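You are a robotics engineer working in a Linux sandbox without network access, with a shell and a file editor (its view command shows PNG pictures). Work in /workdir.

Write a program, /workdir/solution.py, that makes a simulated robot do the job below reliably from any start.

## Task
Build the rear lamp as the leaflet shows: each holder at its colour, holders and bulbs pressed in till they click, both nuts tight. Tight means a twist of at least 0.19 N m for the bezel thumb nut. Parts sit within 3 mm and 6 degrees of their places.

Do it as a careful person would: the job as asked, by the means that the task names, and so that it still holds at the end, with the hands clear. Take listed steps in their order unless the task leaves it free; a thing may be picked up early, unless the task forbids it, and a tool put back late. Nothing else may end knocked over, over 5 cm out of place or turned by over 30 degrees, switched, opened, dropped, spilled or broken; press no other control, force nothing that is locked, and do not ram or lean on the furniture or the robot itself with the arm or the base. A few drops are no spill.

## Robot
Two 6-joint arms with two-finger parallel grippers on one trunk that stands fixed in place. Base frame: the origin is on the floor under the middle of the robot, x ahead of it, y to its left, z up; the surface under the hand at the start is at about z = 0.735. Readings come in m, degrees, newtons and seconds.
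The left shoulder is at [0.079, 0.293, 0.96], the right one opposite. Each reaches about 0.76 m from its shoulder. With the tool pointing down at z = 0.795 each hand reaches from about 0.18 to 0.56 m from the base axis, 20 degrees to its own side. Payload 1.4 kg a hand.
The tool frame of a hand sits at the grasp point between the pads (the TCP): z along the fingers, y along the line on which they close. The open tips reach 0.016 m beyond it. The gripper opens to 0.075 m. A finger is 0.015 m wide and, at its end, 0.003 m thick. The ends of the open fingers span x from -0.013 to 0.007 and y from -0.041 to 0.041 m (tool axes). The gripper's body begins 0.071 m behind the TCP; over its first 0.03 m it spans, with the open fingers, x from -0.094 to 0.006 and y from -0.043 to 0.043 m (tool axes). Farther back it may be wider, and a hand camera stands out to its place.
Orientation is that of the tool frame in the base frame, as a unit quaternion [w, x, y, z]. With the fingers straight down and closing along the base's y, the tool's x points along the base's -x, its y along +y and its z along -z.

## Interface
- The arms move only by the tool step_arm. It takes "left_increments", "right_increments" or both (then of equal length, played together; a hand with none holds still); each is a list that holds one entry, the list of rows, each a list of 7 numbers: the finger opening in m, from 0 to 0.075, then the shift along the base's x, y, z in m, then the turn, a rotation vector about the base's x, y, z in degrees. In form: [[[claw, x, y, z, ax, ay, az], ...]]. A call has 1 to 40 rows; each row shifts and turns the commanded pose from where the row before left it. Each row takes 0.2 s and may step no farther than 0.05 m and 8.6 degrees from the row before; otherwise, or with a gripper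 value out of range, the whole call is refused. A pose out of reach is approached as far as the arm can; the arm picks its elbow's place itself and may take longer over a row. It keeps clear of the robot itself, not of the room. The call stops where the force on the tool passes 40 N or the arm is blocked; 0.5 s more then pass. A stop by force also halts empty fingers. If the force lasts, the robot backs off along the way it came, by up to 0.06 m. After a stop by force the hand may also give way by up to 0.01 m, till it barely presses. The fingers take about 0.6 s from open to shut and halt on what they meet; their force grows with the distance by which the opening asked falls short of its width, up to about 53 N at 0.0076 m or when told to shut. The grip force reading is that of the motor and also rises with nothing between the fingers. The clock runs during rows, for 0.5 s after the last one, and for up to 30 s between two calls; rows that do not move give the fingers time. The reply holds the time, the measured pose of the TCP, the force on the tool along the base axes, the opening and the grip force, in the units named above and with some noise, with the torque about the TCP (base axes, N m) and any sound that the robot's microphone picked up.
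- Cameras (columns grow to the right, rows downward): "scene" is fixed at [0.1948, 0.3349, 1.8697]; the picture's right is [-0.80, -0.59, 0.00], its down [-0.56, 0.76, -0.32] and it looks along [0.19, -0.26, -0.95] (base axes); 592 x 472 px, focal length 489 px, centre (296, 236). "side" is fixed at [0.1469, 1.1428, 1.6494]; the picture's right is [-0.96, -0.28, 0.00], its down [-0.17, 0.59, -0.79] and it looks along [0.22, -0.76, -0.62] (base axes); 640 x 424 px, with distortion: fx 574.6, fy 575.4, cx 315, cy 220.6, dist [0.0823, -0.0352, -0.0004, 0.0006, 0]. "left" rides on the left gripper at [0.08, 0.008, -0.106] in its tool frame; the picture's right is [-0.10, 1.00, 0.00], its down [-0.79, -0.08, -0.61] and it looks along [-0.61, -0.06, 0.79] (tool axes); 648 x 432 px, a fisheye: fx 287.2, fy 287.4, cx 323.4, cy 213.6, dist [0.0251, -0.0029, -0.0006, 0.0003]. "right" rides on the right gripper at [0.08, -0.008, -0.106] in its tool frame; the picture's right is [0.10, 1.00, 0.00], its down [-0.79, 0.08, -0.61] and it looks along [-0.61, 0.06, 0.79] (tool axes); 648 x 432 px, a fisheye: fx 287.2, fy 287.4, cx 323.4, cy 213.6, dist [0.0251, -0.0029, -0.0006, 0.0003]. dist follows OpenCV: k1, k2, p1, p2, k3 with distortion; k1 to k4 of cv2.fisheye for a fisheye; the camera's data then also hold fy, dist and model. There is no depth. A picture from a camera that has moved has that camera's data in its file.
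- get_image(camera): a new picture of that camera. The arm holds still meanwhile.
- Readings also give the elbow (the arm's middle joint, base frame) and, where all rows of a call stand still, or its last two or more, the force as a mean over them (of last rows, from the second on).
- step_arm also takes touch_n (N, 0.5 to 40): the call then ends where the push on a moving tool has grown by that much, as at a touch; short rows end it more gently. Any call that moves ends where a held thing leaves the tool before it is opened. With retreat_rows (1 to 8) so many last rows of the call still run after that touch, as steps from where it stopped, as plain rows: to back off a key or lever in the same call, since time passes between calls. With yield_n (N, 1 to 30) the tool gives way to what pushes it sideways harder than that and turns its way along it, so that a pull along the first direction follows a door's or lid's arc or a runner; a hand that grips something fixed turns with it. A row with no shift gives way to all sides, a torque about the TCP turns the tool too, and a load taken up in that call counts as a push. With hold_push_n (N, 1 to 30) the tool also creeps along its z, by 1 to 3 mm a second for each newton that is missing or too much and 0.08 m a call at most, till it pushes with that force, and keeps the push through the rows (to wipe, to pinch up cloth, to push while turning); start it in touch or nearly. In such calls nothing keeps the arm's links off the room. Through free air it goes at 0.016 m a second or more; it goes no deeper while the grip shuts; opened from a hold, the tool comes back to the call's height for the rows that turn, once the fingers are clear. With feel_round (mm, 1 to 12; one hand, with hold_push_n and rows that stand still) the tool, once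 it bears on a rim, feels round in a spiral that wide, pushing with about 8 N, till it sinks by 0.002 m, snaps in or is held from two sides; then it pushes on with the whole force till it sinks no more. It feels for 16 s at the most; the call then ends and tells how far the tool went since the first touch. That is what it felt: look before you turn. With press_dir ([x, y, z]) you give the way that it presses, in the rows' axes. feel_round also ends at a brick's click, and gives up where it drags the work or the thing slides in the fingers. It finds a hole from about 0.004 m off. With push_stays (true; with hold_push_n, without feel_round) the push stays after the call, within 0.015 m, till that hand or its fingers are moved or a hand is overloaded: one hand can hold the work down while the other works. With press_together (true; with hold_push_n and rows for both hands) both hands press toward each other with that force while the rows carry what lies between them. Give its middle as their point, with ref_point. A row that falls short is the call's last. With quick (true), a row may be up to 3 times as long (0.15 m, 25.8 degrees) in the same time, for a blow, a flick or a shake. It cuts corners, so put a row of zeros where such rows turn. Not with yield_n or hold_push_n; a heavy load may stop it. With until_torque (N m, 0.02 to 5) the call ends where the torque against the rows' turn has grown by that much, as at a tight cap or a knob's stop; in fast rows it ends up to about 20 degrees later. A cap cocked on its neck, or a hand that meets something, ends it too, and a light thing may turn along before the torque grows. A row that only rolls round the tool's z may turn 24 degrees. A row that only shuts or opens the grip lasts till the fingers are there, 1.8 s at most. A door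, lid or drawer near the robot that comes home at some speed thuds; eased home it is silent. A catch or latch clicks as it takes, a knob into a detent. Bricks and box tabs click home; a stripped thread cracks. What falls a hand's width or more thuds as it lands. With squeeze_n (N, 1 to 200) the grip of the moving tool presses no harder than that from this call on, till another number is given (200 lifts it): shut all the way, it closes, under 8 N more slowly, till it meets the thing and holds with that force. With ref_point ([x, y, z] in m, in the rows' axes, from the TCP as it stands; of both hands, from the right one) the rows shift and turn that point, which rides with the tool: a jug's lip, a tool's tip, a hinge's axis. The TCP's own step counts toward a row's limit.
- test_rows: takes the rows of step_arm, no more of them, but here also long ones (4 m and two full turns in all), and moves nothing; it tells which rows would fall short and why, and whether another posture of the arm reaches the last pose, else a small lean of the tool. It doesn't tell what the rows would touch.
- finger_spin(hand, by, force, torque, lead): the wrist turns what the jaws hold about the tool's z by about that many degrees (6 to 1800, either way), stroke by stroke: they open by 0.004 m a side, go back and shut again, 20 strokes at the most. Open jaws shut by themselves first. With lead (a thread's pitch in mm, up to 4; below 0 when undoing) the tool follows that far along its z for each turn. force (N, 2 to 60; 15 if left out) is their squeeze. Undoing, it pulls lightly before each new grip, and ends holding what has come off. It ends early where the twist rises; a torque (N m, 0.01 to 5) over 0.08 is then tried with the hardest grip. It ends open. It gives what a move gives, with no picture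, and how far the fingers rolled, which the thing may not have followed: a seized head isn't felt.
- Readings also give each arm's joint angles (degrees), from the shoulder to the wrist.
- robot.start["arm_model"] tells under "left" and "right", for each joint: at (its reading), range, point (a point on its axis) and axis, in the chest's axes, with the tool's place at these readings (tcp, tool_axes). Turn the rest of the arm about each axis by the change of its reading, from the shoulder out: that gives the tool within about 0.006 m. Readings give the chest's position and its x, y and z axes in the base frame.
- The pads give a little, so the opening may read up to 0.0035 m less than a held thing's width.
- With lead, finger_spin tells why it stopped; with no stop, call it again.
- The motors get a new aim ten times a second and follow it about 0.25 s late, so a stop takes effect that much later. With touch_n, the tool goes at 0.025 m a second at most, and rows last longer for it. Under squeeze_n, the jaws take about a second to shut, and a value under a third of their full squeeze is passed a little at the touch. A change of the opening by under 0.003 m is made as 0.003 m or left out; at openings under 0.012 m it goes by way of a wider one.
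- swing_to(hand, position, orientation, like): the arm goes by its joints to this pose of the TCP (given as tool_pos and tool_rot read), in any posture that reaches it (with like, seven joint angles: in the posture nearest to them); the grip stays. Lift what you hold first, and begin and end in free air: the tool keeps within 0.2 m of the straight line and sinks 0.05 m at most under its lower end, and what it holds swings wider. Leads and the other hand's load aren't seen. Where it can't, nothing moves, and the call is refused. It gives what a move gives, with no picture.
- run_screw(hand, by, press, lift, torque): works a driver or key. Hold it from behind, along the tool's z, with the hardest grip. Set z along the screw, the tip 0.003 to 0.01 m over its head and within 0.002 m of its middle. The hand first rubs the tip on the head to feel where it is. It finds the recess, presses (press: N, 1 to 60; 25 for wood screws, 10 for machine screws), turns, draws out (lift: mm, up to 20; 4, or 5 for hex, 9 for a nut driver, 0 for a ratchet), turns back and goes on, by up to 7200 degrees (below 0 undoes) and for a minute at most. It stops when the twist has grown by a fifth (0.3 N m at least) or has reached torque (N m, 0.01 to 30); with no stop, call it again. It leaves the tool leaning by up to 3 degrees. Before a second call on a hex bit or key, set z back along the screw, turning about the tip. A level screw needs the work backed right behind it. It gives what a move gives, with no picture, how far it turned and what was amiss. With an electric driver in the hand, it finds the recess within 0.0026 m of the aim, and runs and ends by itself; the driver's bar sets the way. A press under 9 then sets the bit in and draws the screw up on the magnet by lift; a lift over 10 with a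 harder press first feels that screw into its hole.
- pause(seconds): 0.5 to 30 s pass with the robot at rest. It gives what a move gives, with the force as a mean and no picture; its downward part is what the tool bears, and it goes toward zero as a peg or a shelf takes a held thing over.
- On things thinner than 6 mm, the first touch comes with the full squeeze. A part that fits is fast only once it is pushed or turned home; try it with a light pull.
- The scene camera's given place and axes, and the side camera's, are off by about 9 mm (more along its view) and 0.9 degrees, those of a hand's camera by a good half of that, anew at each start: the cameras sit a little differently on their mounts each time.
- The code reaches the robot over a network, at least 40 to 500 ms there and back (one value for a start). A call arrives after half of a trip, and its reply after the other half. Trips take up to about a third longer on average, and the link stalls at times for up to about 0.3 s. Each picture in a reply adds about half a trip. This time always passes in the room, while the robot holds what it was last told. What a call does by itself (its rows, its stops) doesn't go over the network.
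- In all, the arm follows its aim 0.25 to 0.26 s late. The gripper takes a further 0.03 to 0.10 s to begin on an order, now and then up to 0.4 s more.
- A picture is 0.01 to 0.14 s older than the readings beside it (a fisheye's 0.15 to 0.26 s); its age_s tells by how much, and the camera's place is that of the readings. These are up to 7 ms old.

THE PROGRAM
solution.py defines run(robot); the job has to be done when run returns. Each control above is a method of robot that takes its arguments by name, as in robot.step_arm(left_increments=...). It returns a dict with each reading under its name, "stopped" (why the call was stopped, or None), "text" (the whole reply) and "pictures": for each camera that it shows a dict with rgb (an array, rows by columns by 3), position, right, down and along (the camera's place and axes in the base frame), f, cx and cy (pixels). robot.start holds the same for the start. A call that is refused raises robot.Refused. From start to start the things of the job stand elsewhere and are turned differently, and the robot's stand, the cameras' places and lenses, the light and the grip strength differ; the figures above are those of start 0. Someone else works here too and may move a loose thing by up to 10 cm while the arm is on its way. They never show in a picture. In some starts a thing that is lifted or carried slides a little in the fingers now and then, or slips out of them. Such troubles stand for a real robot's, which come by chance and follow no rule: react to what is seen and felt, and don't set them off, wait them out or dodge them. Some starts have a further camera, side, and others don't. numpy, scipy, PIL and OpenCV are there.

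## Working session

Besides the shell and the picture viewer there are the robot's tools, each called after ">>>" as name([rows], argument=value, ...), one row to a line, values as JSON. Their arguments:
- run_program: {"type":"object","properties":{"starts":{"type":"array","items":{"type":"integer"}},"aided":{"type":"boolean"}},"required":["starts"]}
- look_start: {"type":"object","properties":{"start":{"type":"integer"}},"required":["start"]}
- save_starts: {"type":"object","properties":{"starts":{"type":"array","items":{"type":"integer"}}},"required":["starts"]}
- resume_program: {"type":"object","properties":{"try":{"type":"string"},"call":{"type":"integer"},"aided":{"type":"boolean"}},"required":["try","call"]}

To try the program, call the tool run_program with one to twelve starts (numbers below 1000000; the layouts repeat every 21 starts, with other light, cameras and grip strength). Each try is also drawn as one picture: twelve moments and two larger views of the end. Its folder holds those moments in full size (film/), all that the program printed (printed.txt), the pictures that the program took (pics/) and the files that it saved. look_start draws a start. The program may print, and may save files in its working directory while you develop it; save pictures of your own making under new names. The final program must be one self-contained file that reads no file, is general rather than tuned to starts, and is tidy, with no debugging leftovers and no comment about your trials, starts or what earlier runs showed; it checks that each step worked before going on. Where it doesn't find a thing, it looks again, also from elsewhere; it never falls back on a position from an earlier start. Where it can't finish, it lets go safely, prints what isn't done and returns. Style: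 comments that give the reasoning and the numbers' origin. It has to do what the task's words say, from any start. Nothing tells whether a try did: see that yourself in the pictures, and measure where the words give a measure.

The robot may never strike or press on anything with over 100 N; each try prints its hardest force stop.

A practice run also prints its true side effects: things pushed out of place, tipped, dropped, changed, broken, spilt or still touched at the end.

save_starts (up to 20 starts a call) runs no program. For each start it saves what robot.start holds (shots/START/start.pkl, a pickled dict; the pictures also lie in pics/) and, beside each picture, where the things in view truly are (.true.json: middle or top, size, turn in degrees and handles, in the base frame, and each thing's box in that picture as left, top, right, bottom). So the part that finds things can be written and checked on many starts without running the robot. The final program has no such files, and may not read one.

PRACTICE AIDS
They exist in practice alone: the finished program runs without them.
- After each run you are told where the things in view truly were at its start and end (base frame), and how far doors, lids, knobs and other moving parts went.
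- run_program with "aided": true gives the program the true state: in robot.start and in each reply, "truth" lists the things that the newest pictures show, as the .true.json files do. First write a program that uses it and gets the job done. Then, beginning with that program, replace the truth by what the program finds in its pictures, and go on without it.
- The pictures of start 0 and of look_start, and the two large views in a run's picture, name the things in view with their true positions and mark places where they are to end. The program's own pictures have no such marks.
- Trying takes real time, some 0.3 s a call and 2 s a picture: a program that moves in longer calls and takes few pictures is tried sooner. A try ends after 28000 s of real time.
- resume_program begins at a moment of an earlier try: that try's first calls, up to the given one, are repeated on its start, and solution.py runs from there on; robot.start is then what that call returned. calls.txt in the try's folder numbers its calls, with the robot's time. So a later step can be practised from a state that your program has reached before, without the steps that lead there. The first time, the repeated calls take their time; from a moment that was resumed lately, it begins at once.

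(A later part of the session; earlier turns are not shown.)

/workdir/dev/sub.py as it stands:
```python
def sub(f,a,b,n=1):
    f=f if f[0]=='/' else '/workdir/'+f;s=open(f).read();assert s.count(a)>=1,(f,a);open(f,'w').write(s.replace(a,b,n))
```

```bash
cd /workdir && cat dev/e2.py dev/dbg.py; ls runs/034_start217/pics | head -8; ls runs/034_start217/stock runs/034_start217/ck; cat dev/a1.py; cat dev/a3.py
```

```text
from sub import sub
def cut(f,a,b,new):
    f='/workdir/src/'+f;s=open(f).read();i=s.index(a);j=s.index(b,i) if b else len(s);open(f,'w').write(s[:i]+new+s[j:])
import numpy as np,cv2,pickle,time,os
np.set_printoptions(precision=2,suppress=True,linewidth=220)
OUT=None;CLOCK=[None];N=[0]
s6=np.r_[[1e-3]*3,[np.pi/180]*3]
def log(*a):
    global OUT
    if OUT is None: OUT=open('out.txt' if '/runs/' in os.getcwd() else '/dev/null','w')
    print(f'[{N[0]}]',*[f'{x:.2f}' if isinstance(x,(float,np.floating)) else x for x in a],file=OUT,flush=True)
def heard(r,control):
    N[0]+=1
    L=[l for l in r.get('text','').split('\n') if l and not l.startswith(('left_','right_','t:','chest','left joints','right joints','stops so'))]
    if L and control!='get_image': log('   >>',control,' / '.join(L)[:600])
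def snap(name,view,bodies,others=(),at=None,half=90):
    if '/runs/' not in os.getcwd(): return
    im=(255*(view.rgb/255)**0.7).astype(np.uint8);o=np.zeros(2);k=1.5
    if at is not None:
        k=2.5;o=np.round(view.project(at)-half).astype(int);im=cv2.warpAffine(im,np.float32([[1,0,-o[0]],[0,1,-o[1]]]),(2*half,2*half))
    im=cv2.resize(im,None,fx=k,fy=k,interpolation=cv2.INTER_CUBIC)
    for b in bodies:
        l,t,n=b.visible_edges(view,[*bodies,*others])
        for u in (view.project(b.pose.out(l))-o+0.5)*k-0.5: cv2.circle(im,(int(u[0]*8),int(u[1]*8)),7,(255,0,255),-1,cv2.LINE_AA,3)
    os.makedirs('dbg',exist_ok=True);cv2.imwrite(f'dbg/{N[0]:04d}_{name}.jpg',im[...,::-1])
def keep(job,tag):
    """checkpoint for resume_program"""
    if '/runs/' not in os.getcwd(): return
    g=job.rig;r,rep=g.robot,g.reply;g.robot=None;g.reply=None
    import sys;mod=type(job).__module__
    os.makedirs('ck',exist_ok=True)
    def plain(x,seen={}):
        return x
    try: open(f'ck/{N[0]}.pkl','wb').write(dumps(job))
    finally: g.robot,g.reply=r,rep
    log('checkpoint',tag)
import io
def dumps(job,G=None):
    G=G or type(job).__init__.__globals__;names={id(v):k for k,v in G.items() if type(v).__name__=='Shape' or isinstance(v,type)}
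    names.update({id(v):'KINDS:'+k for k,v in G['KINDS'].items()})
    class P(pickle.Pickler):
        def persistent_id(self,o):
            if id(o) in names and (not isinstance(o,type) or o.__module__==G['Pose'].__module__): return names[id(o)]
    f=io.BytesIO();P(f,2).dump(job);return f.getvalue()
def loads(path,G):
    class U(pickle.Unpickler):
        def persistent_load(self,n): return G['KINDS'][n[6:]] if n.startswith('KINDS:') else G[n]
    return U(open(path,'rb')).load()
def resume(job,robot):
    """if /workdir/tmp/resume names a checkpoint, and this is a resumed try, go on from it"""
    if robot.start['t']>1 and os.path.exists('/workdir/tmp/resume'):
        p=open('/workdir/tmp/resume').read().strip();job=loads(p,type(job).__init__.__globals__);job.rig.robot=robot;job.rig.reply=robot.start;N[0]=int(os.path.basename(p)[:-4])
    return job
def experiment(job,G):
    if job.rig.robot.start['t']>1 and os.path.exists('/workdir/tmp/exp.py'):
        G['job']=job;exec(open('/workdir/tmp/exp.py').read(),G);return True
def stock(views,bodies,wanted,xs,ys,hints,G):
    if '/runs/' not in os.getcwd(): return
    os.makedirs('stock',exist_ok=True);C=[v.cache for v in views]
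    for v in views: v.cache={}
    open(f'stock/{N[0]}.pkl','wb').write(dumps((views,wanted,bodies,xs,ys,hints),G))
    for v,c in zip(views,C): v.cache=c
TRUTH=[None]
_heard=heard
def heard(r,control):
    _heard(r,control)
    if r.get('truth'): TRUTH[0]=r['truth']
def truth(body,tool):
    T=TRUTH[0]
    if not T: return ''
    T=T['things'] if isinstance(T,dict) else T
    m=body.pose.out(body.kind.middle) if hasattr(body,'kind') else body.middle
    t=min(T,key=lambda t:np.linalg.norm(np.array(t['centre'])-m));d=np.array(t['centre'])-m
    if np.linalg.norm(d)>0.035: return ''
    return f"TRUE d {np.round(d*1000,1)} tilt {t.get('tilt')} mine {np.degrees(np.arccos(min(1,body.pose.axis[2]))):.1f}"
def nuts():
    T=TRUTH[0]
    if not T: return ''
    T=T['things'] if isinstance(T,dict) else T
    return [(x['centre'],x['yaw'],x['tilt']) for x in T if 'nut' in x['name'] or 'housing' in x['name']]

T0=time.time()
def clock(): return f"real={time.time()-T0:.0f} cpu={time.process_time():.0f}"
SHORT=os.path.exists('/workdir/tmp/short')
def short(): return SHORT
def trace(e):
    import traceback
    log('   at',' < '.join(f'{f.name}:{f.lineno}' for f in traceback.extract_tb(e.__traceback__)[::-1]))
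LAST={}
def monitor(job):
    if TRUTH[0] is None: return
    T=job.rig.call('get_image',camera='scene').get('truth') or []
    T=T['things'] if isinstance(T,dict) else T
    for t in T:
        old=LAST.setdefault(t['name'],[])
        if old and min(np.linalg.norm(np.array(t['centre'])-o) for o in old)>0.003: log('   MOVED',t['name'],t['centre'],'tilt',t.get('tilt'),'yaw',t.get('yaw'))
    for t in T: LAST[t['name']].append(np.array(t['centre']))
def finish(job): log('FINISH',[s.sort for s in job.undone()],job.rig.reply['t'],clock())
JL=[None]
def joints(rig,hands):
    if '/runs/' not in os.getcwd(): return
    if JL[0] is None: JL[0]=open('joints.txt','w')
    for h in hands:
        a=rig.arms[h]
        print(f'[{N[0]}]',h[0],'raw',np.array(rig.reply.get(h+'_joint angles')),'inv',np.degrees(rig.joints(h)).round(1),'aim',np.degrees(a.inverse(rig.aim[h])).round(1),'lag',(rig.lag(h)/s6).round(1),'F',rig.force(h).round(0),file=JL[0],flush=True)
import resource
def clock(): return f"real={time.time()-T0:.0f} cpu={time.process_time():.0f} rss={resource.getrusage(0).ru_maxrss>>10}"
def stock(views,bodies,wanted,xs,ys,hints,G):
    """pictures go to disk one by one, as PNG"""
    if '/runs/' not in os.getcwd(): return
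    os.makedirs('stock',exist_ok=True);C=[(v.cache,v.rgb) for v in views]
    for i,v in enumerate(views):
        f=os.path.abspath(f'stock/{N[0]}_{i}.png');cv2.imwrite(f,v.rgb[...,::-1]);v.cache={};v.rgb=f
    open(f'stock/{N[0]}.pkl','wb').write(dumps((views,wanted,bodies,xs,ys,hints),G))
    for v,c in zip(views,C): v.cache,v.rgb=c
_loads=loads
def loads(path,G):
    r=_loads(path,G)
    if isinstance(r,tuple):
        for v in r[0]:
            if isinstance(v.rgb,str): v.rgb=np.ascontiguousarray(cv2.imread(v.rgb)[...,::-1])
    return r
000_left.json
000_left.png
000_right.json
000_right.png
000_scene.json
000_scene.png
000_side.json
000_side.png
runs/034_start217/ck:
1032.pkl
1361.pkl
155.pkl
213.pkl
280.pkl
358.pkl
424.pkl
487.pkl
524.pkl
567.pkl
605.pkl
702.pkl
751.pkl
792.pkl
865.pkl
937.pkl

runs/034_start217/stock:
1032.pkl
1032_0.png
1032_1.png
1032_10.png
1032_11.png
1032_12.png
1032_2.png
1032_3.png
1032_4.png
1032_5.png
1032_6.png
1032_7.png
1032_8.png
1032_9.png
1040.pkl
1040_0.png
1040_1.png
1040_2.png
1040_3.png
1076.pkl
1076_0.png
1076_1.png
1076_10.png
1076_11.png
1076_12.png
1076_13.png
1076_14.png
1076_15.png
1076_16.png
1076_17.png
1076_2.png
1076_3.png
1076_4.png
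1076_5.png
1076_6.png
1076_7.png
1076_8.png
1076_9.png
1308.pkl
1308_0.png
1308_1.png
1308_10.png
1308_100.png
1308_101.png
1308_102.png
1308_103.png
1308_104.png
1308_105.png
1308_106.png
1308_107.png
1308_108.png
1308_109.png
1308_11.png
1308_110.png
1308_111.png
1308_112.png
1308_113.png
1308_114.png
1308_12.png
1308_13.png
1308_14.png
1308_15.png
1308_16.png
1308_17.png
1308_18.png
1308_19.png
1308_2.png
1308_20.png
1308_21.png
1308_22.png
1308_23.png
1308_24.png
1308_25.png
1308_26.png
1308_27.png
1308_28.png
1308_29.png
1308_3.png
1308_30.png
1308_31.png
1308_32.png
1308_33.png
1308_34.png
1308_35.png
1308_36.png
1308_37.png
1308_38.png
1308_39.png
1308_4.png
1308_40.png
1308_41.png
1308_42.png
1308_43.png
1308_44.png
1308_45.png
1308_46.png
1308_47.png
1308_48.png
1308_49.png
1308_5.png
1308_50.png
1308_51.png
1308_52.png
1308_53.png
1308_54.png
1308_55.png
1308_56.png
1308_57.png
1308_58.png
1308_59.png
1308_6.png
1308_60.png
1308_61.png
1308_62.png
1308_63.png
1308_64.png
1308_65.png
1308_66.png
1308_67.png
1308_68.png
1308_69.png
1308_7.png
1308_70.png
1308_71.png
1308_72.png
1308_73.png
1308_74.png
1308_75.png
1308_76.png
1308_77.png
1308_78.png
1308_79.png
1308_8.png
1308_80.png
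1308_81.png
1308_82.png
1308_83.png
1308_84.png
1308_85.png
1308_86.png
1308_87.png
1308_88.png
1308_89.png
1308_9.png
1308_90.png
1308_91.png
1308_92.png
1308_93.png
1308_94.png
1308_95.png
1308_96.png
1308_97.png
1308_98.png
1308_99.png
1316.pkl
1316_0.png
1316_1.png
1316_2.png
1316_3.png
1361.pkl
1361_0.png
1361_1.png
1361_10.png
1361_11.png
1361_12.png
1361_13.png
1361_14.png
1361_2.png
1361_3.png
1361_4.png
1361_5.png
1361_6.png
1361_7.png
1361_8.png
1361_9.png
155.pkl
155_0.png
155_1.png
155_10.png
155_11.png
155_12.png
155_13.png
155_14.png
155_15.png
155_16.png
155_17.png
155_18.png
155_19.png
155_2.png
155_20.png
155_21.png
155_22.png
155_23.png
155_24.png
155_25.png
155_26.png
155_27.png
155_28.png
155_29.png
155_3.png
155_30.png
155_31.png
155_32.png
155_33.png
155_34.png
155_35.png
155_36.png
155_37.png
155_38.png
155_39.png
155_4.png
155_40.png
155_41.png
155_42.png
155_43.png
155_44.png
155_45.png
155_46.png
155_47.png
155_48.png
155_49.png
155_5.png
155_50.png
155_51.png
155_52.png
155_53.png
155_54.png
155_55.png
155_56.png
155_57.png
155_58.png
155_59.png
155_6.png
155_60.png
155_61.png
155_62.png
155_63.png
155_64.png
155_65.png
155_66.png
155_67.png
155_7.png
155_8.png
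155_9.png
1601.pkl
1601_0.png
1601_1.png
1601_10.png
1601_100.png
1601_101.png
1601_102.png
1601_103.png
1601_104.png
1601_105.png
1601_106.png
1601_107.png
1601_108.png
1601_109.png
1601_11.png
1601_110.png
1601_111.png
1601_112.png
1601_113.png
1601_114.png
1601_115.png
1601_116.png
1601_117.png
1601_118.png
1601_12.png
1601_13.png
1601_14.png
1601_15.png
1601_16.png
1601_17.png
1601_18.png
1601_19.png
1601_2.png
1601_20.png
1601_21.png
1601_22.png
1601_23.png
1601_24.png
1601_25.png
1601_26.png
1601_27.png
1601_28.png
1601_29.png
1601_3.png
1601_30.png
1601_31.png
1601_32.png
1601_33.png
1601_34.png
1601_35.png
1601_36.png
1601_37.png
1601_38.png
1601_39.png
1601_4.png
1601_40.png
1601_41.png
1601_42.png
1601_43.png
1601_44.png
1601_45.png
1601_46.png
1601_47.png
1601_48.png
1601_49.png
1601_5.png
1601_50.png
1601_51.png
1601_52.png
1601_53.png
1601_54.png
1601_55.png
1601_56.png
1601_57.png
1601_58.png
1601_59.png
1601_6.png
1601_60.png
1601_61.png
1601_62.png
1601_63.png
1601_64.png
1601_65.png
1601_66.png
1601_67.png
1601_68.png
1601_69.png
1601_7.png
1601_70.png
1601_71.png
1601_72.png
1601_73.png
1601_74.png
1601_75.png
1601_76.png
1601_77.png
1601_78.png
1601_79.png
1601_8.png
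1601_80.png
1601_81.png
1601_82.png
1601_83.png
1601_84.png
1601_85.png
1601_86.png
1601_87.png
1601_88.png
1601_89.png
1601_9.png
1601_90.png
1601_91.png
1601_92.png
1601_93.png
1601_94.png
1601_95.png
1601_96.png
1601_97.png
1601_98.png
1601_99.png
1609.pkl
1609_0.png
1609_1.png
1609_2.png
1609_3.png
221.pkl
221_0.png
221_1.png
221_2.png
221_3.png
252.pkl
252_0.png
252_1.png
252_2.png
252_3.png
288.pkl
288_0.png
288_1.png
288_2.png
288_3.png
319.pkl
319_0.png
319_1.png
319_2.png
319_3.png
366.pkl
366_0.png
366_1.png
366_2.png
366_3.png
394.pkl
394_0.png
394_1.png
394_2.png
394_3.png
432.pkl
432_0.png
432_1.png
432_2.png
432_3.png
496.pkl
496_0.png
496_1.png
496_2.png
496_3.png
532.pkl
532_0.png
532_1.png
532_2.png
532_3.png
575.pkl
575_0.png
575_1.png
575_2.png
575_3.png
613.pkl
613_0.png
613_1.png
613_2.png
613_3.png
651.pkl
651_0.png
651_1.png
651_10.png
651_11.png
651_12.png
651_13.png
651_14.png
651_15.png
651_16.png
651_17.png
651_18.png
651_2.png
651_3.png
651_4.png
651_5.png
651_6.png
651_7.png
651_8.png
651_9.png
659.pkl
659_0.png
659_1.png
659_2.png
659_3.png
710.pkl
710_0.png
710_1.png
710_2.png
710_3.png
759.pkl
759_0.png
759_1.png
759_2.png
759_3.png
800.pkl
800_0.png
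800_1.png
800_2.png
800_3.png
873.pkl
873_0.png
873_1.png
873_2.png
873_3.png
946.pkl
946_0.png
946_1.png
946_2.png
946_3.png
import S,dbg,sys,cv2
from S import *
# a1.py stockfile [x y] : rerun the finder, list all candidates, draw views near a point
a=dbg.loads(sys.argv[1],vars(S));views,wanted,bodies=a[:3]
find_parts.log=[]
F=find_parts(*a)
print({k:v for k,v in wanted.items() if v>0},len(views))
for b in bodies:
    if not isinstance(b,Part): print([k for k,v in vars(S).items() if v is b.shape],(b.pose.p*1000).round(1),round(b.pose.yaw/DEG,1),round(agreement(views[::max(1,len(views)//15)],b,bodies)[0],2))
def show(p):
    near=views_of(views,p.middle,p.kind.width/2);o=[b for b in bodies if b.distance(p.middle)<0.06]
    print(p,(p.middle*1000).round(1),'tilt %.0f merit %.2f agree %.2f paint %.2f unrest %.1f n %d'%(np.arccos(p.pose.axis[2])/DEG,p.merit,agreement(near,p,o)[0],paint_share(near,p,o),unrest(p.kind,p.pose,o)/MM,len(near)))
for p in F: show(p)
if len(sys.argv)>2:
    c=np.array([float(sys.argv[2]),float(sys.argv[3]),float(sys.argv[4]) if len(sys.argv)>4 else .76]);print('near')
    C=sorted([p for p in find_parts.log if np.linalg.norm((p.middle-c)[:2])<0.03],key=lambda p:-p.merit)
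    for p in C[:8]: show(p)
    ims=[]
    for v in views_of(views,c,0.02,6):
        half=110;im=(255*(v.rgb/255)**0.7).astype(np.uint8);o=np.round(v.project(c)-half).astype(int);im=cv2.warpAffine(im,np.float32([[1,0,-o[0]],[0,1,-o[1]]]),(2*half,2*half));k=2
        im=cv2.resize(im,None,fx=k,fy=k,interpolation=cv2.INTER_CUBIC)
        for b,col in [(b,(255,0,255)) for b in bodies]+[(b,(0,255,0)) for b in F]+[(b,(0,255,255)) for b in C[:1] if b not in F]:
            l,t,n=b.visible_edges(v,bodies+F)
            for u in (v.project(b.pose.out(l))-o+0.5)*k-0.5: cv2.circle(im,(int(u[0]*8),int(u[1]*8)),7,col,-1,cv2.LINE_AA,3)
        ims.append(im)
    while len(ims)%3: ims.append(ims[0]*0)
    cv2.imwrite('/workdir/tmp/m.png',np.vstack([np.hstack(ims[i:i+3]) for i in range(0,len(ims),3)])[...,::-1])
import S,dbg,sys,pickle
from S import *
S.log=print
job=dbg.loads('/workdir/runs/034_start220/ck/688.pkl',vars(S))
room=job.room;arms=list(job.arms.values());arm=arms[0]
part=[p for p in job.loose() if p.sort[0]=='cup'][0]
seat=job.housing.pose@flat(.102,0,part.kind.seat)
print([(str(b),b.middle,round(np.linalg.norm(b.middle-part.middle),3)) for b in job.loose()])
for r in (0.22,0.35):
    near = [body for body in room.others(part) if isinstance(body, Part) and not body.place and np.linalg.norm(body.middle - part.middle) < r]
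    R=Room(room.others(*near), room.ends, room.shunned)
    print(r,plan_grip(R, arms, part, seat, 7))
for price,holds,width,final in list(grip_styles(part.kind))[:2]:
    P=part.pose@holds;sl=arm.slack(P)/DEG;tilt=np.arccos(-P.axis[:,2])/DEG;low=lowest(P,width+.011)
    k=np.nonzero((low>-5e-3)&(sl>-12)&(tilt<80))[0]
    c,o=taking(R,arm,part,holds,width)
    for i in k:
        C,rad=hand_balls(width+.011);pts=P[i].out(C)
        print(price,round(sl[i],1),round(tilt[i]),round(low[i]*1000,1),(arm.joints_for(P[i])/DEG).round(),c[i],[([n for n,v in vars(S).items() if v is b.shape][0],round(1000*(b.distance(pts)-rad).min(),1)) for b in R.bodies if (b.distance(pts)-rad).min()<0.005])
```

```bash
cd /workdir && grep -n -i -B6 -A10 "out of reach" runs/034_start220/out.txt | cut -c1-330 | head -70; cat dev/y1.py; cat dev/z5.py
```

```text
145-[389] sight q [ 55.25  26.65 116.88  34.62   1.15  96.09] 0.81 512 drift [-0.04  0.04 -0.49  0.04 -0.05  0.01] moved in tool [0.43 0.06 0.14 0.09 0.11 0.02]
146-[392]    hover 0.50 [ 0.   -0.48 -1.48]
147-[393]    push 18.01 0 -> [0.66 1.28 2.57 0.21 0.04 0.11] [-0.54 -0.73  0.45] 
148-[394]    push 13.01 9 -> [-1.7   0.87  0.59  0.16  0.27 -0.14] [-0.71 -1.    7.26] 
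149-[395]    push 10.01 10 -> [-1.28  0.57  2.79  0.21  0.02 -0.25] [-0.05 -0.22 10.19] 
150-[396]    push 10.01 15 -> [-1.67  0.34  1.3   0.16  0.26 -0.37] [ 0.11 -0.76 14.25] 
151:[397]    >> step_arm right hand out of reach, approached as far as the arm can: row 4 (row 4: the arm would meet the robot's body; short by 0.004 m and 1.0 degrees) / heard: snap
152:[397]    push 10.01 20 -> [-2.69 -0.11 -2.69  0.17  0.26 -0.37] [ 1.5  0.2 16.2] out of reach
153-[398]    push 7.32 0 -> [ 0.74 -0.57  0.01  0.08 -0.13 -0.14] [ 1.28  0.92 15.45] 
154-[401]    MOVED rear lamp housing [0.291, -0.016, 0.771] tilt 0 yaw -88.00
155-[401]    MOVED orange bulb holder [0.287, 0.086, 0.76] tilt 0 yaw 79.00
156-[401]    MOVED red bulb holder [0.29, 0.018, 0.76] tilt 0 yaw -150.00
157-[401]    MOVED blue bulb holder [0.292, -0.05, 0.76] tilt 1 yaw 105.00
158-[402] checkpoint 3 ('holder', 'white') t=824.1 real=1127 cpu=104 rss=361
159:[403]    >> step_arm right hand out of reach, approached as far as the arm can: row 2 (row 2: the arm would meet the robot's body; short by 0.006 m and 1.0 degrees)
160:[403] TROUBLE a move was stopped (out of reach)
161-[403]    at run:1422 < go:1441 < travel:1870 < look_round:1928 < search:1969 < find:1982 < put_in:2323 < work:2591
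162-[419] plate 6 0.92 [287.5  -15.81 735.  ] -88.31 [0.61 0.66 0.25 0.05 0.07 0.09]
163-[437] checkpoint 3 ('holder', 'white') t=899.7 real=1196 cpu=108 rss=361
164-[445]   found white holder [ 480.71 -312.04  759.92] tilt 0.05 merit 0.98 [ 0.03 -0.64  0.12]
165-[445] grip white holder right cost 0.00 tilt 0.05 width 22.80 opening 33.80
166-[447]    lowered 42 [ 0.36  0.17 -0.32  0.16  0.26  0.11] lag [ 4.07  4.54 -1.12 -1.08 -0.34 -0.22]
167-[448] sight q [ 0.73 48.9  72.67 58.12  0.91 28.59] 0.92 82 drift [-0.7  -1.4   0.36  0.06  0.16 -0.2 ] moved in tool [-2.05  1.32  0.22  0.15 -0.46 -0.2 ]
168-[449]    lowered 22 [ 1.7  -0.82  0.33 -0.04 -0.24 -0.09] lag [ 2.17  5.37 -1.44 -1.04 -0.05 -0.13]
169-[450] sight q [ 0.87 50.06 75.14 53.55  0.83 28.45] 0.79 82 drift [-0.33 -1.28  0.39  0.02  0.09 -0.2 ] moved in tool [-0.04  0.19 -0.14  0.31 -0.16  0.  ]
170-[454]    hover 0 [-0.04 -0.07  0.49]
"""offline plan-level test: y1.py layout[:seed] ..."""
import sys,pickle,time
import S,dbg
from S import *
S.log=lambda *a:None
def setup(l,seed):
    d=pickle.load(open(f'/workdir/tmp/layout/{l}.pkl','rb'))
    B=[Body(sh,Pose(*b)) for sh,b in zip((HOUSING,BOARD,RACK,BEZEL,LEAFLET,REST),d['B'])]
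    F=[Part(so,Pose(p,R)) for so,p,R in d['F']]
    arms={h:Arm(h) for h in HANDS}
    rng=np.random.default_rng(seed)
    for h in HANDS:
        arms[h].error=d['err'][h].copy()
        if seed: arms[h].error[:6]=pickle.load(open(f'/workdir/tmp/layout/{rng.choice(HAVE)}.pkl','rb'))['err'][rng.choice(HANDS)][:6]
    return Room(B+F,d['ends']),arms,B
import glob
HAVE=[int(f.split('/')[-1][:-4]) for f in glob.glob('/workdir/tmp/layout/*.pkl')]
def sim(l,seed):
    room,arms,B=setup(l,seed);A=list(arms.values());housing=B[0];out=[]
    job=Job.__new__(Job);job.room=room;job.arms=arms;job.housing=housing;job.bezel=B[3]
    def move(part,seat,lay_price,tag):
        for _ in range(4):
            cost,grip=plan_grip(room,A,part,seat,lay_price)
            n=seat and in_the_way(room,A,part,seat,lay_price,cost)
            if not n: break
            tag.append(f'[{cost:.0f} clear {n}');move(n,None,3,tag);tag.append(']')
        if grip is None: raise Trouble('no grip')
        arm=arms[grip.hand]
        _,purpose,place=plan_place(room,arm,part,grip,seat,relay_spot(room,A,arm,part,seat),lay_price)
        tag.append(f'{grip.hand[0]}{purpose}{cost:.0f}'+('' if abs(grip.width-part.kind.width)<1e-4 else f'w{grip.width*1000:.0f}'))
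        g=part.pose@grip.hold;up=g.shifted(way_out(g)*55*MM)
        route(room,arm,PARK[grip.hand],up,WIDE)
        room.bodies.remove(part);skin=grip.hold.inv().out(part.skin)
        lift=part.kind.entry-part.kind.seat+31*MM if purpose in('home','loose') else 35*MM
        try: route(room,arm,g.shifted(way_out(g)*45*MM),place.shifted(EZ*lift)@grip.hold,grip.width,skin)
        finally: room.bodies.append(part)
        part.pose=place
        if purpose=='stand': part.pose=at_rest(part.kind,place,[]) or flat(*place.p[:2],TABLE)
        return purpose
    job.clear_away=lambda part:move(part,None,3,out)
    home=job.clear_home()
    for h in HANDS: job.post_grip(h,home)
    housing.pose=home
    for step in STEPS:
        tag=[]
        try:
            if step.sort[0]=='bezel':
                bezel=B[3]
                for _ in range(2):
                    places=housing.pose@flat(0,0,POST_TOP*MM)@Pose(np.zeros((2,3)),turn(2,[0,np.pi]))
                    cost,grip,place=plan_carry(room,A,bezel,ACROSS_BEZEL,66*MM,places);tag.append(f'across{cost:.0f}');fin=cost<8
                    if not fin:
                        cost,grip,place=plan_carry(room,A,bezel,BY_WEB,18*MM,*bezel_spots(room,A,bezel));tag.append(f'web{cost:.0f}')
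                    if grip is None: raise Trouble('no bezel grip')
                    arm=arms[grip.hand];g=bezel.pose@grip.hold
                    route(room,arm,PARK[grip.hand],g.shifted(way_out(g)*55*MM),WIDE)
                    tag.append(f'slack{arm.slack(g.shifted(way_out(g)*55*MM))/DEG:.0f}')
                    room.bodies.remove(bezel)
                    try: route(room,arm,g.shifted(way_out(g)*45*MM),place.shifted(EZ*(59 if fin else 35)*MM)@grip.hold,grip.width,grip.hold.inv().out(bezel.skin))
                    finally: room.bodies.append(bezel)
                    bezel.pose=place
                    if fin: bezel.place=housing.pose.inv()@place;break
                else: raise Trouble('bezel not on')
            else:
                seat=housing.pose@flat(step.x*MM,0,KINDS[step.sort[0]].seat)
                known=sorted((p for p in job.loose() if p.sort==step.sort),key=lambda p:np.linalg.norm(p.middle-seat.p))
                if not known: out.append(f'({step.sort} missing)');continue
                part=known[0]
                if len(viewpoints(room,arms['left' if part.middle[1]>0 else 'right'],part.middle,4))<3: tag.append('FEWVIEWS')
                for lay_price in (7,15,30,60):
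                    if move(part,seat,lay_price,tag) in('home','loose'): part.place=housing.pose.inv()@part.pose;break
                else: raise Trouble('loop')
        except Trouble as e: tag.append(f'FAIL({e})')
        if len(tag)>1 or not tag[0].endswith(('home0','home1','home2')): out.append(step.sort[0]+':'+' '.join(tag))
    return out
if __name__=='__main__':
  for a in sys.argv[1:]:
    l,seed=(list(map(int,a.split(':')))+[0])[:2];t=time.time()
    try: o=sim(l,seed)
    except Trouble as e: o=[f'FAIL {e}']
    print(a,f'{time.time()-t:.0f}s',' | '.join(o),flush=True)
import y1,sys,S
from S import *
r0=S.route
def r(room,arm,start,goal,opening,load=()):
    try: return r0(room,arm,start,goal,opening,load)
    except NoWay:
        ends = stack([start, goal]);print('NOWAY',arm.hand,ends.p.round(3).tolist(),(arm.joints_for(ends)/DEG).round(),len(load),'slack',arm.slack(ends)/DEG)
        low, need = lowest(ends, opening, load), min(15 * MM, room.clearance(arm, ends, opening, load).min() - 2 * MM);print('low',low/MM,'need',need/MM)
        for height, pull in sorted(grid(OVER_PARTS + np.array([0, 0.03, 0.1]), [0,0.015,0.05, 0.12]).tolist(), key=sum):
            inward = unit((arm.base - ends.p) * [1, 1, 0]) * np.clip(arm.distance(ends.p) - 0.27, 0, pull)[:, None]
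            raised = ends.shifted(EZ * np.maximum(height - low, 0)[:, None] + inward)
            q = arm.joints_for(stack([start, raised[0], raised[1], goal]))
            legs = [arm.true_pose(np.linspace(a, b, int(np.abs(b - a).max() / (2.5 * DEG)) + 4)) for a, b in zip(q, q[1:])]
            print(' ',round(height,3),pull,(arm.slack(raised)/DEG).round(),round(lowest(legs[1], opening, load).min()/MM),np.array([room.clearance(arm, leg, opening, load).min()/MM for leg in legs]).round())
        raise
y1.route=r
for a in sys.argv[1:]:
    l,seed=(list(map(int,a.split(':')))+[0])[:2];print(a,[o for o in y1.sim(l,seed) if 'FAIL' in o])
```

```bash
cd /workdir && grep -E "^\[(39[5-9]|40[0-5])\]" runs/034_start220/joints.txt | cut -c1-8,68-260; grep -h "out of reach" runs/0[23]*/out.txt | grep ">>" | cut -c1-260 | sort | uniq | head -20; sed -n 397,404p runs/034_start220/calls.txt | cut -c1-200
```

```text
[395] r  28.7 117.9  31.4   1.   95.4] aim [ 55.1  31.4 119.3  31.4   3.3  95.9] lag [-13.9 -12.9 -20.5  -1.9   4.2   0. ] F [-0. -0. 10.]
[396] r  29.  117.8  31.4   1.1  95.3] aim [ 55.1  32.5 120.   31.8   4.8  95.8] lag [-23.5 -19.5 -27.6  -2.9   6.4  -0. ] F [ 0. -1. 14.]
[397] r  29.5 118.3  30.4   1.1  95.2] aim [ 55.7  29.5 118.3  30.4   1.1  95.2] lag [0. 0. 0. 0. 0. 0.] F [ 2.  0. 16.]
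[398] r  29.4 118.5  30.2   1.1  95.2] aim [ 55.4  29.3 118.3  30.1   0.9  95.4] lag [ 2.5  0.8  1.3  0.2 -0.3  0. ] F [ 1.  1. 15.]
[399] r  29.5 118.9  29.9   1.7  95.2] aim [ 55.4  29.3 118.3  30.1   0.9  95.4] lag [ 5.3  1.6  3.7  0.1 -1.  -0. ] F [ 2.  1. 15.]
[400] r  26.6 118.7  35.4   5.3  96.5] aim [ 55.2  23.5 115.7  38.5   0.9  95.6] lag [18.6  5.6 30.  -0.1 -5.2 -0.9] F [ 2.  2. -2.]
[402] r  22.9 116.8  46.2   5.9  95.9] aim [ 55.1  20.  112.7  45.    0.9  95.6] lag [33.7 23.3 33.2  3.8 -8.7 -0.1] F [ 1.  1. -0.]
[403] r  25.1 118.8  48.    9.5  96.1] aim [ 55.3  25.1 118.8  48.    9.5  96.1] lag [0. 0. 0. 0. 0. 0.] F [-1. -1.  1.]
[405] r  22.6 115.4  55.1   9.5  96.2] aim [ 55.4  22.2 114.8  54.9   9.5  96. ] lag [ 2.9  5.1  3.5  1.  -0.7 -0.1] F [ 0.  0. -0.]
[1076]    >> step_arm left hand out of reach, approached as far as the arm can: row 3 (row 3: the arm can't take that pose from this posture; short by 0.012 m and 3.0 degrees)
[1285]    >> step_arm right hand out of reach, approached as far as the arm can: row 31 (row 31: the arm would meet the robot's body; short by 0.003 m and 1.0 degrees)
[1286]    >> step_arm right hand out of reach, approached as far as the arm can: row 2 (row 2: the arm would meet the robot's body; short by 0.003 m and 1.0 degrees)
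[1287]    >> step_arm right hand out of reach, approached as far as the arm can: row 1 (row 1: the arm would meet the robot's body; short by 0.003 m and 1.0 degrees)
[1288]    >> step_arm right hand out of reach, approached as far as the arm can: row 1 (row 1: the arm would meet the robot's body; short by 0.004 m and 1.0 degrees)
[1351]    >> step_arm right hand out of reach, approached as far as the arm can: row 16 (row 16: joint 6 at its end (1 is at the shoulder); short by 0.017 m and 8.0 degrees)
[1351]    >> step_arm right hand out of reach, approached as far as the arm can: row 16 (row 16: joint 6 at its end (1 is at the shoulder); short by 0.018 m and 7.0 degrees)
[1721]    >> step_arm right hand out of reach, approached as far as the arm can: row 1 (row 1: the arm would meet the robot's body; short by 0.006 m and 7.0 degrees)
[397]    >> step_arm right hand out of reach, approached as far as the arm can: row 4 (row 4: the arm would meet the robot's body; short by 0.004 m and 1.0 degrees) / heard: snap
[403]    >> step_arm right hand out of reach, approached as far as the arm can: row 2 (row 2: the arm would meet the robot's body; short by 0.006 m and 1.0 degrees)
[687]    >> step_arm left hand out of reach, approached as far as the arm can: row 1 (row 1: joint 4 at its end (1 is at the shoulder); short by 0.004 m and 0.0 degrees)
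397 816.1 s step_arm
398 817.5 s step_arm
399 819.1 s step_arm
400 821.6 s step_arm
401 821.9 s get_image
402 824.1 s step_arm
403 825.4 s step_arm
404 825.7 s get_image
```

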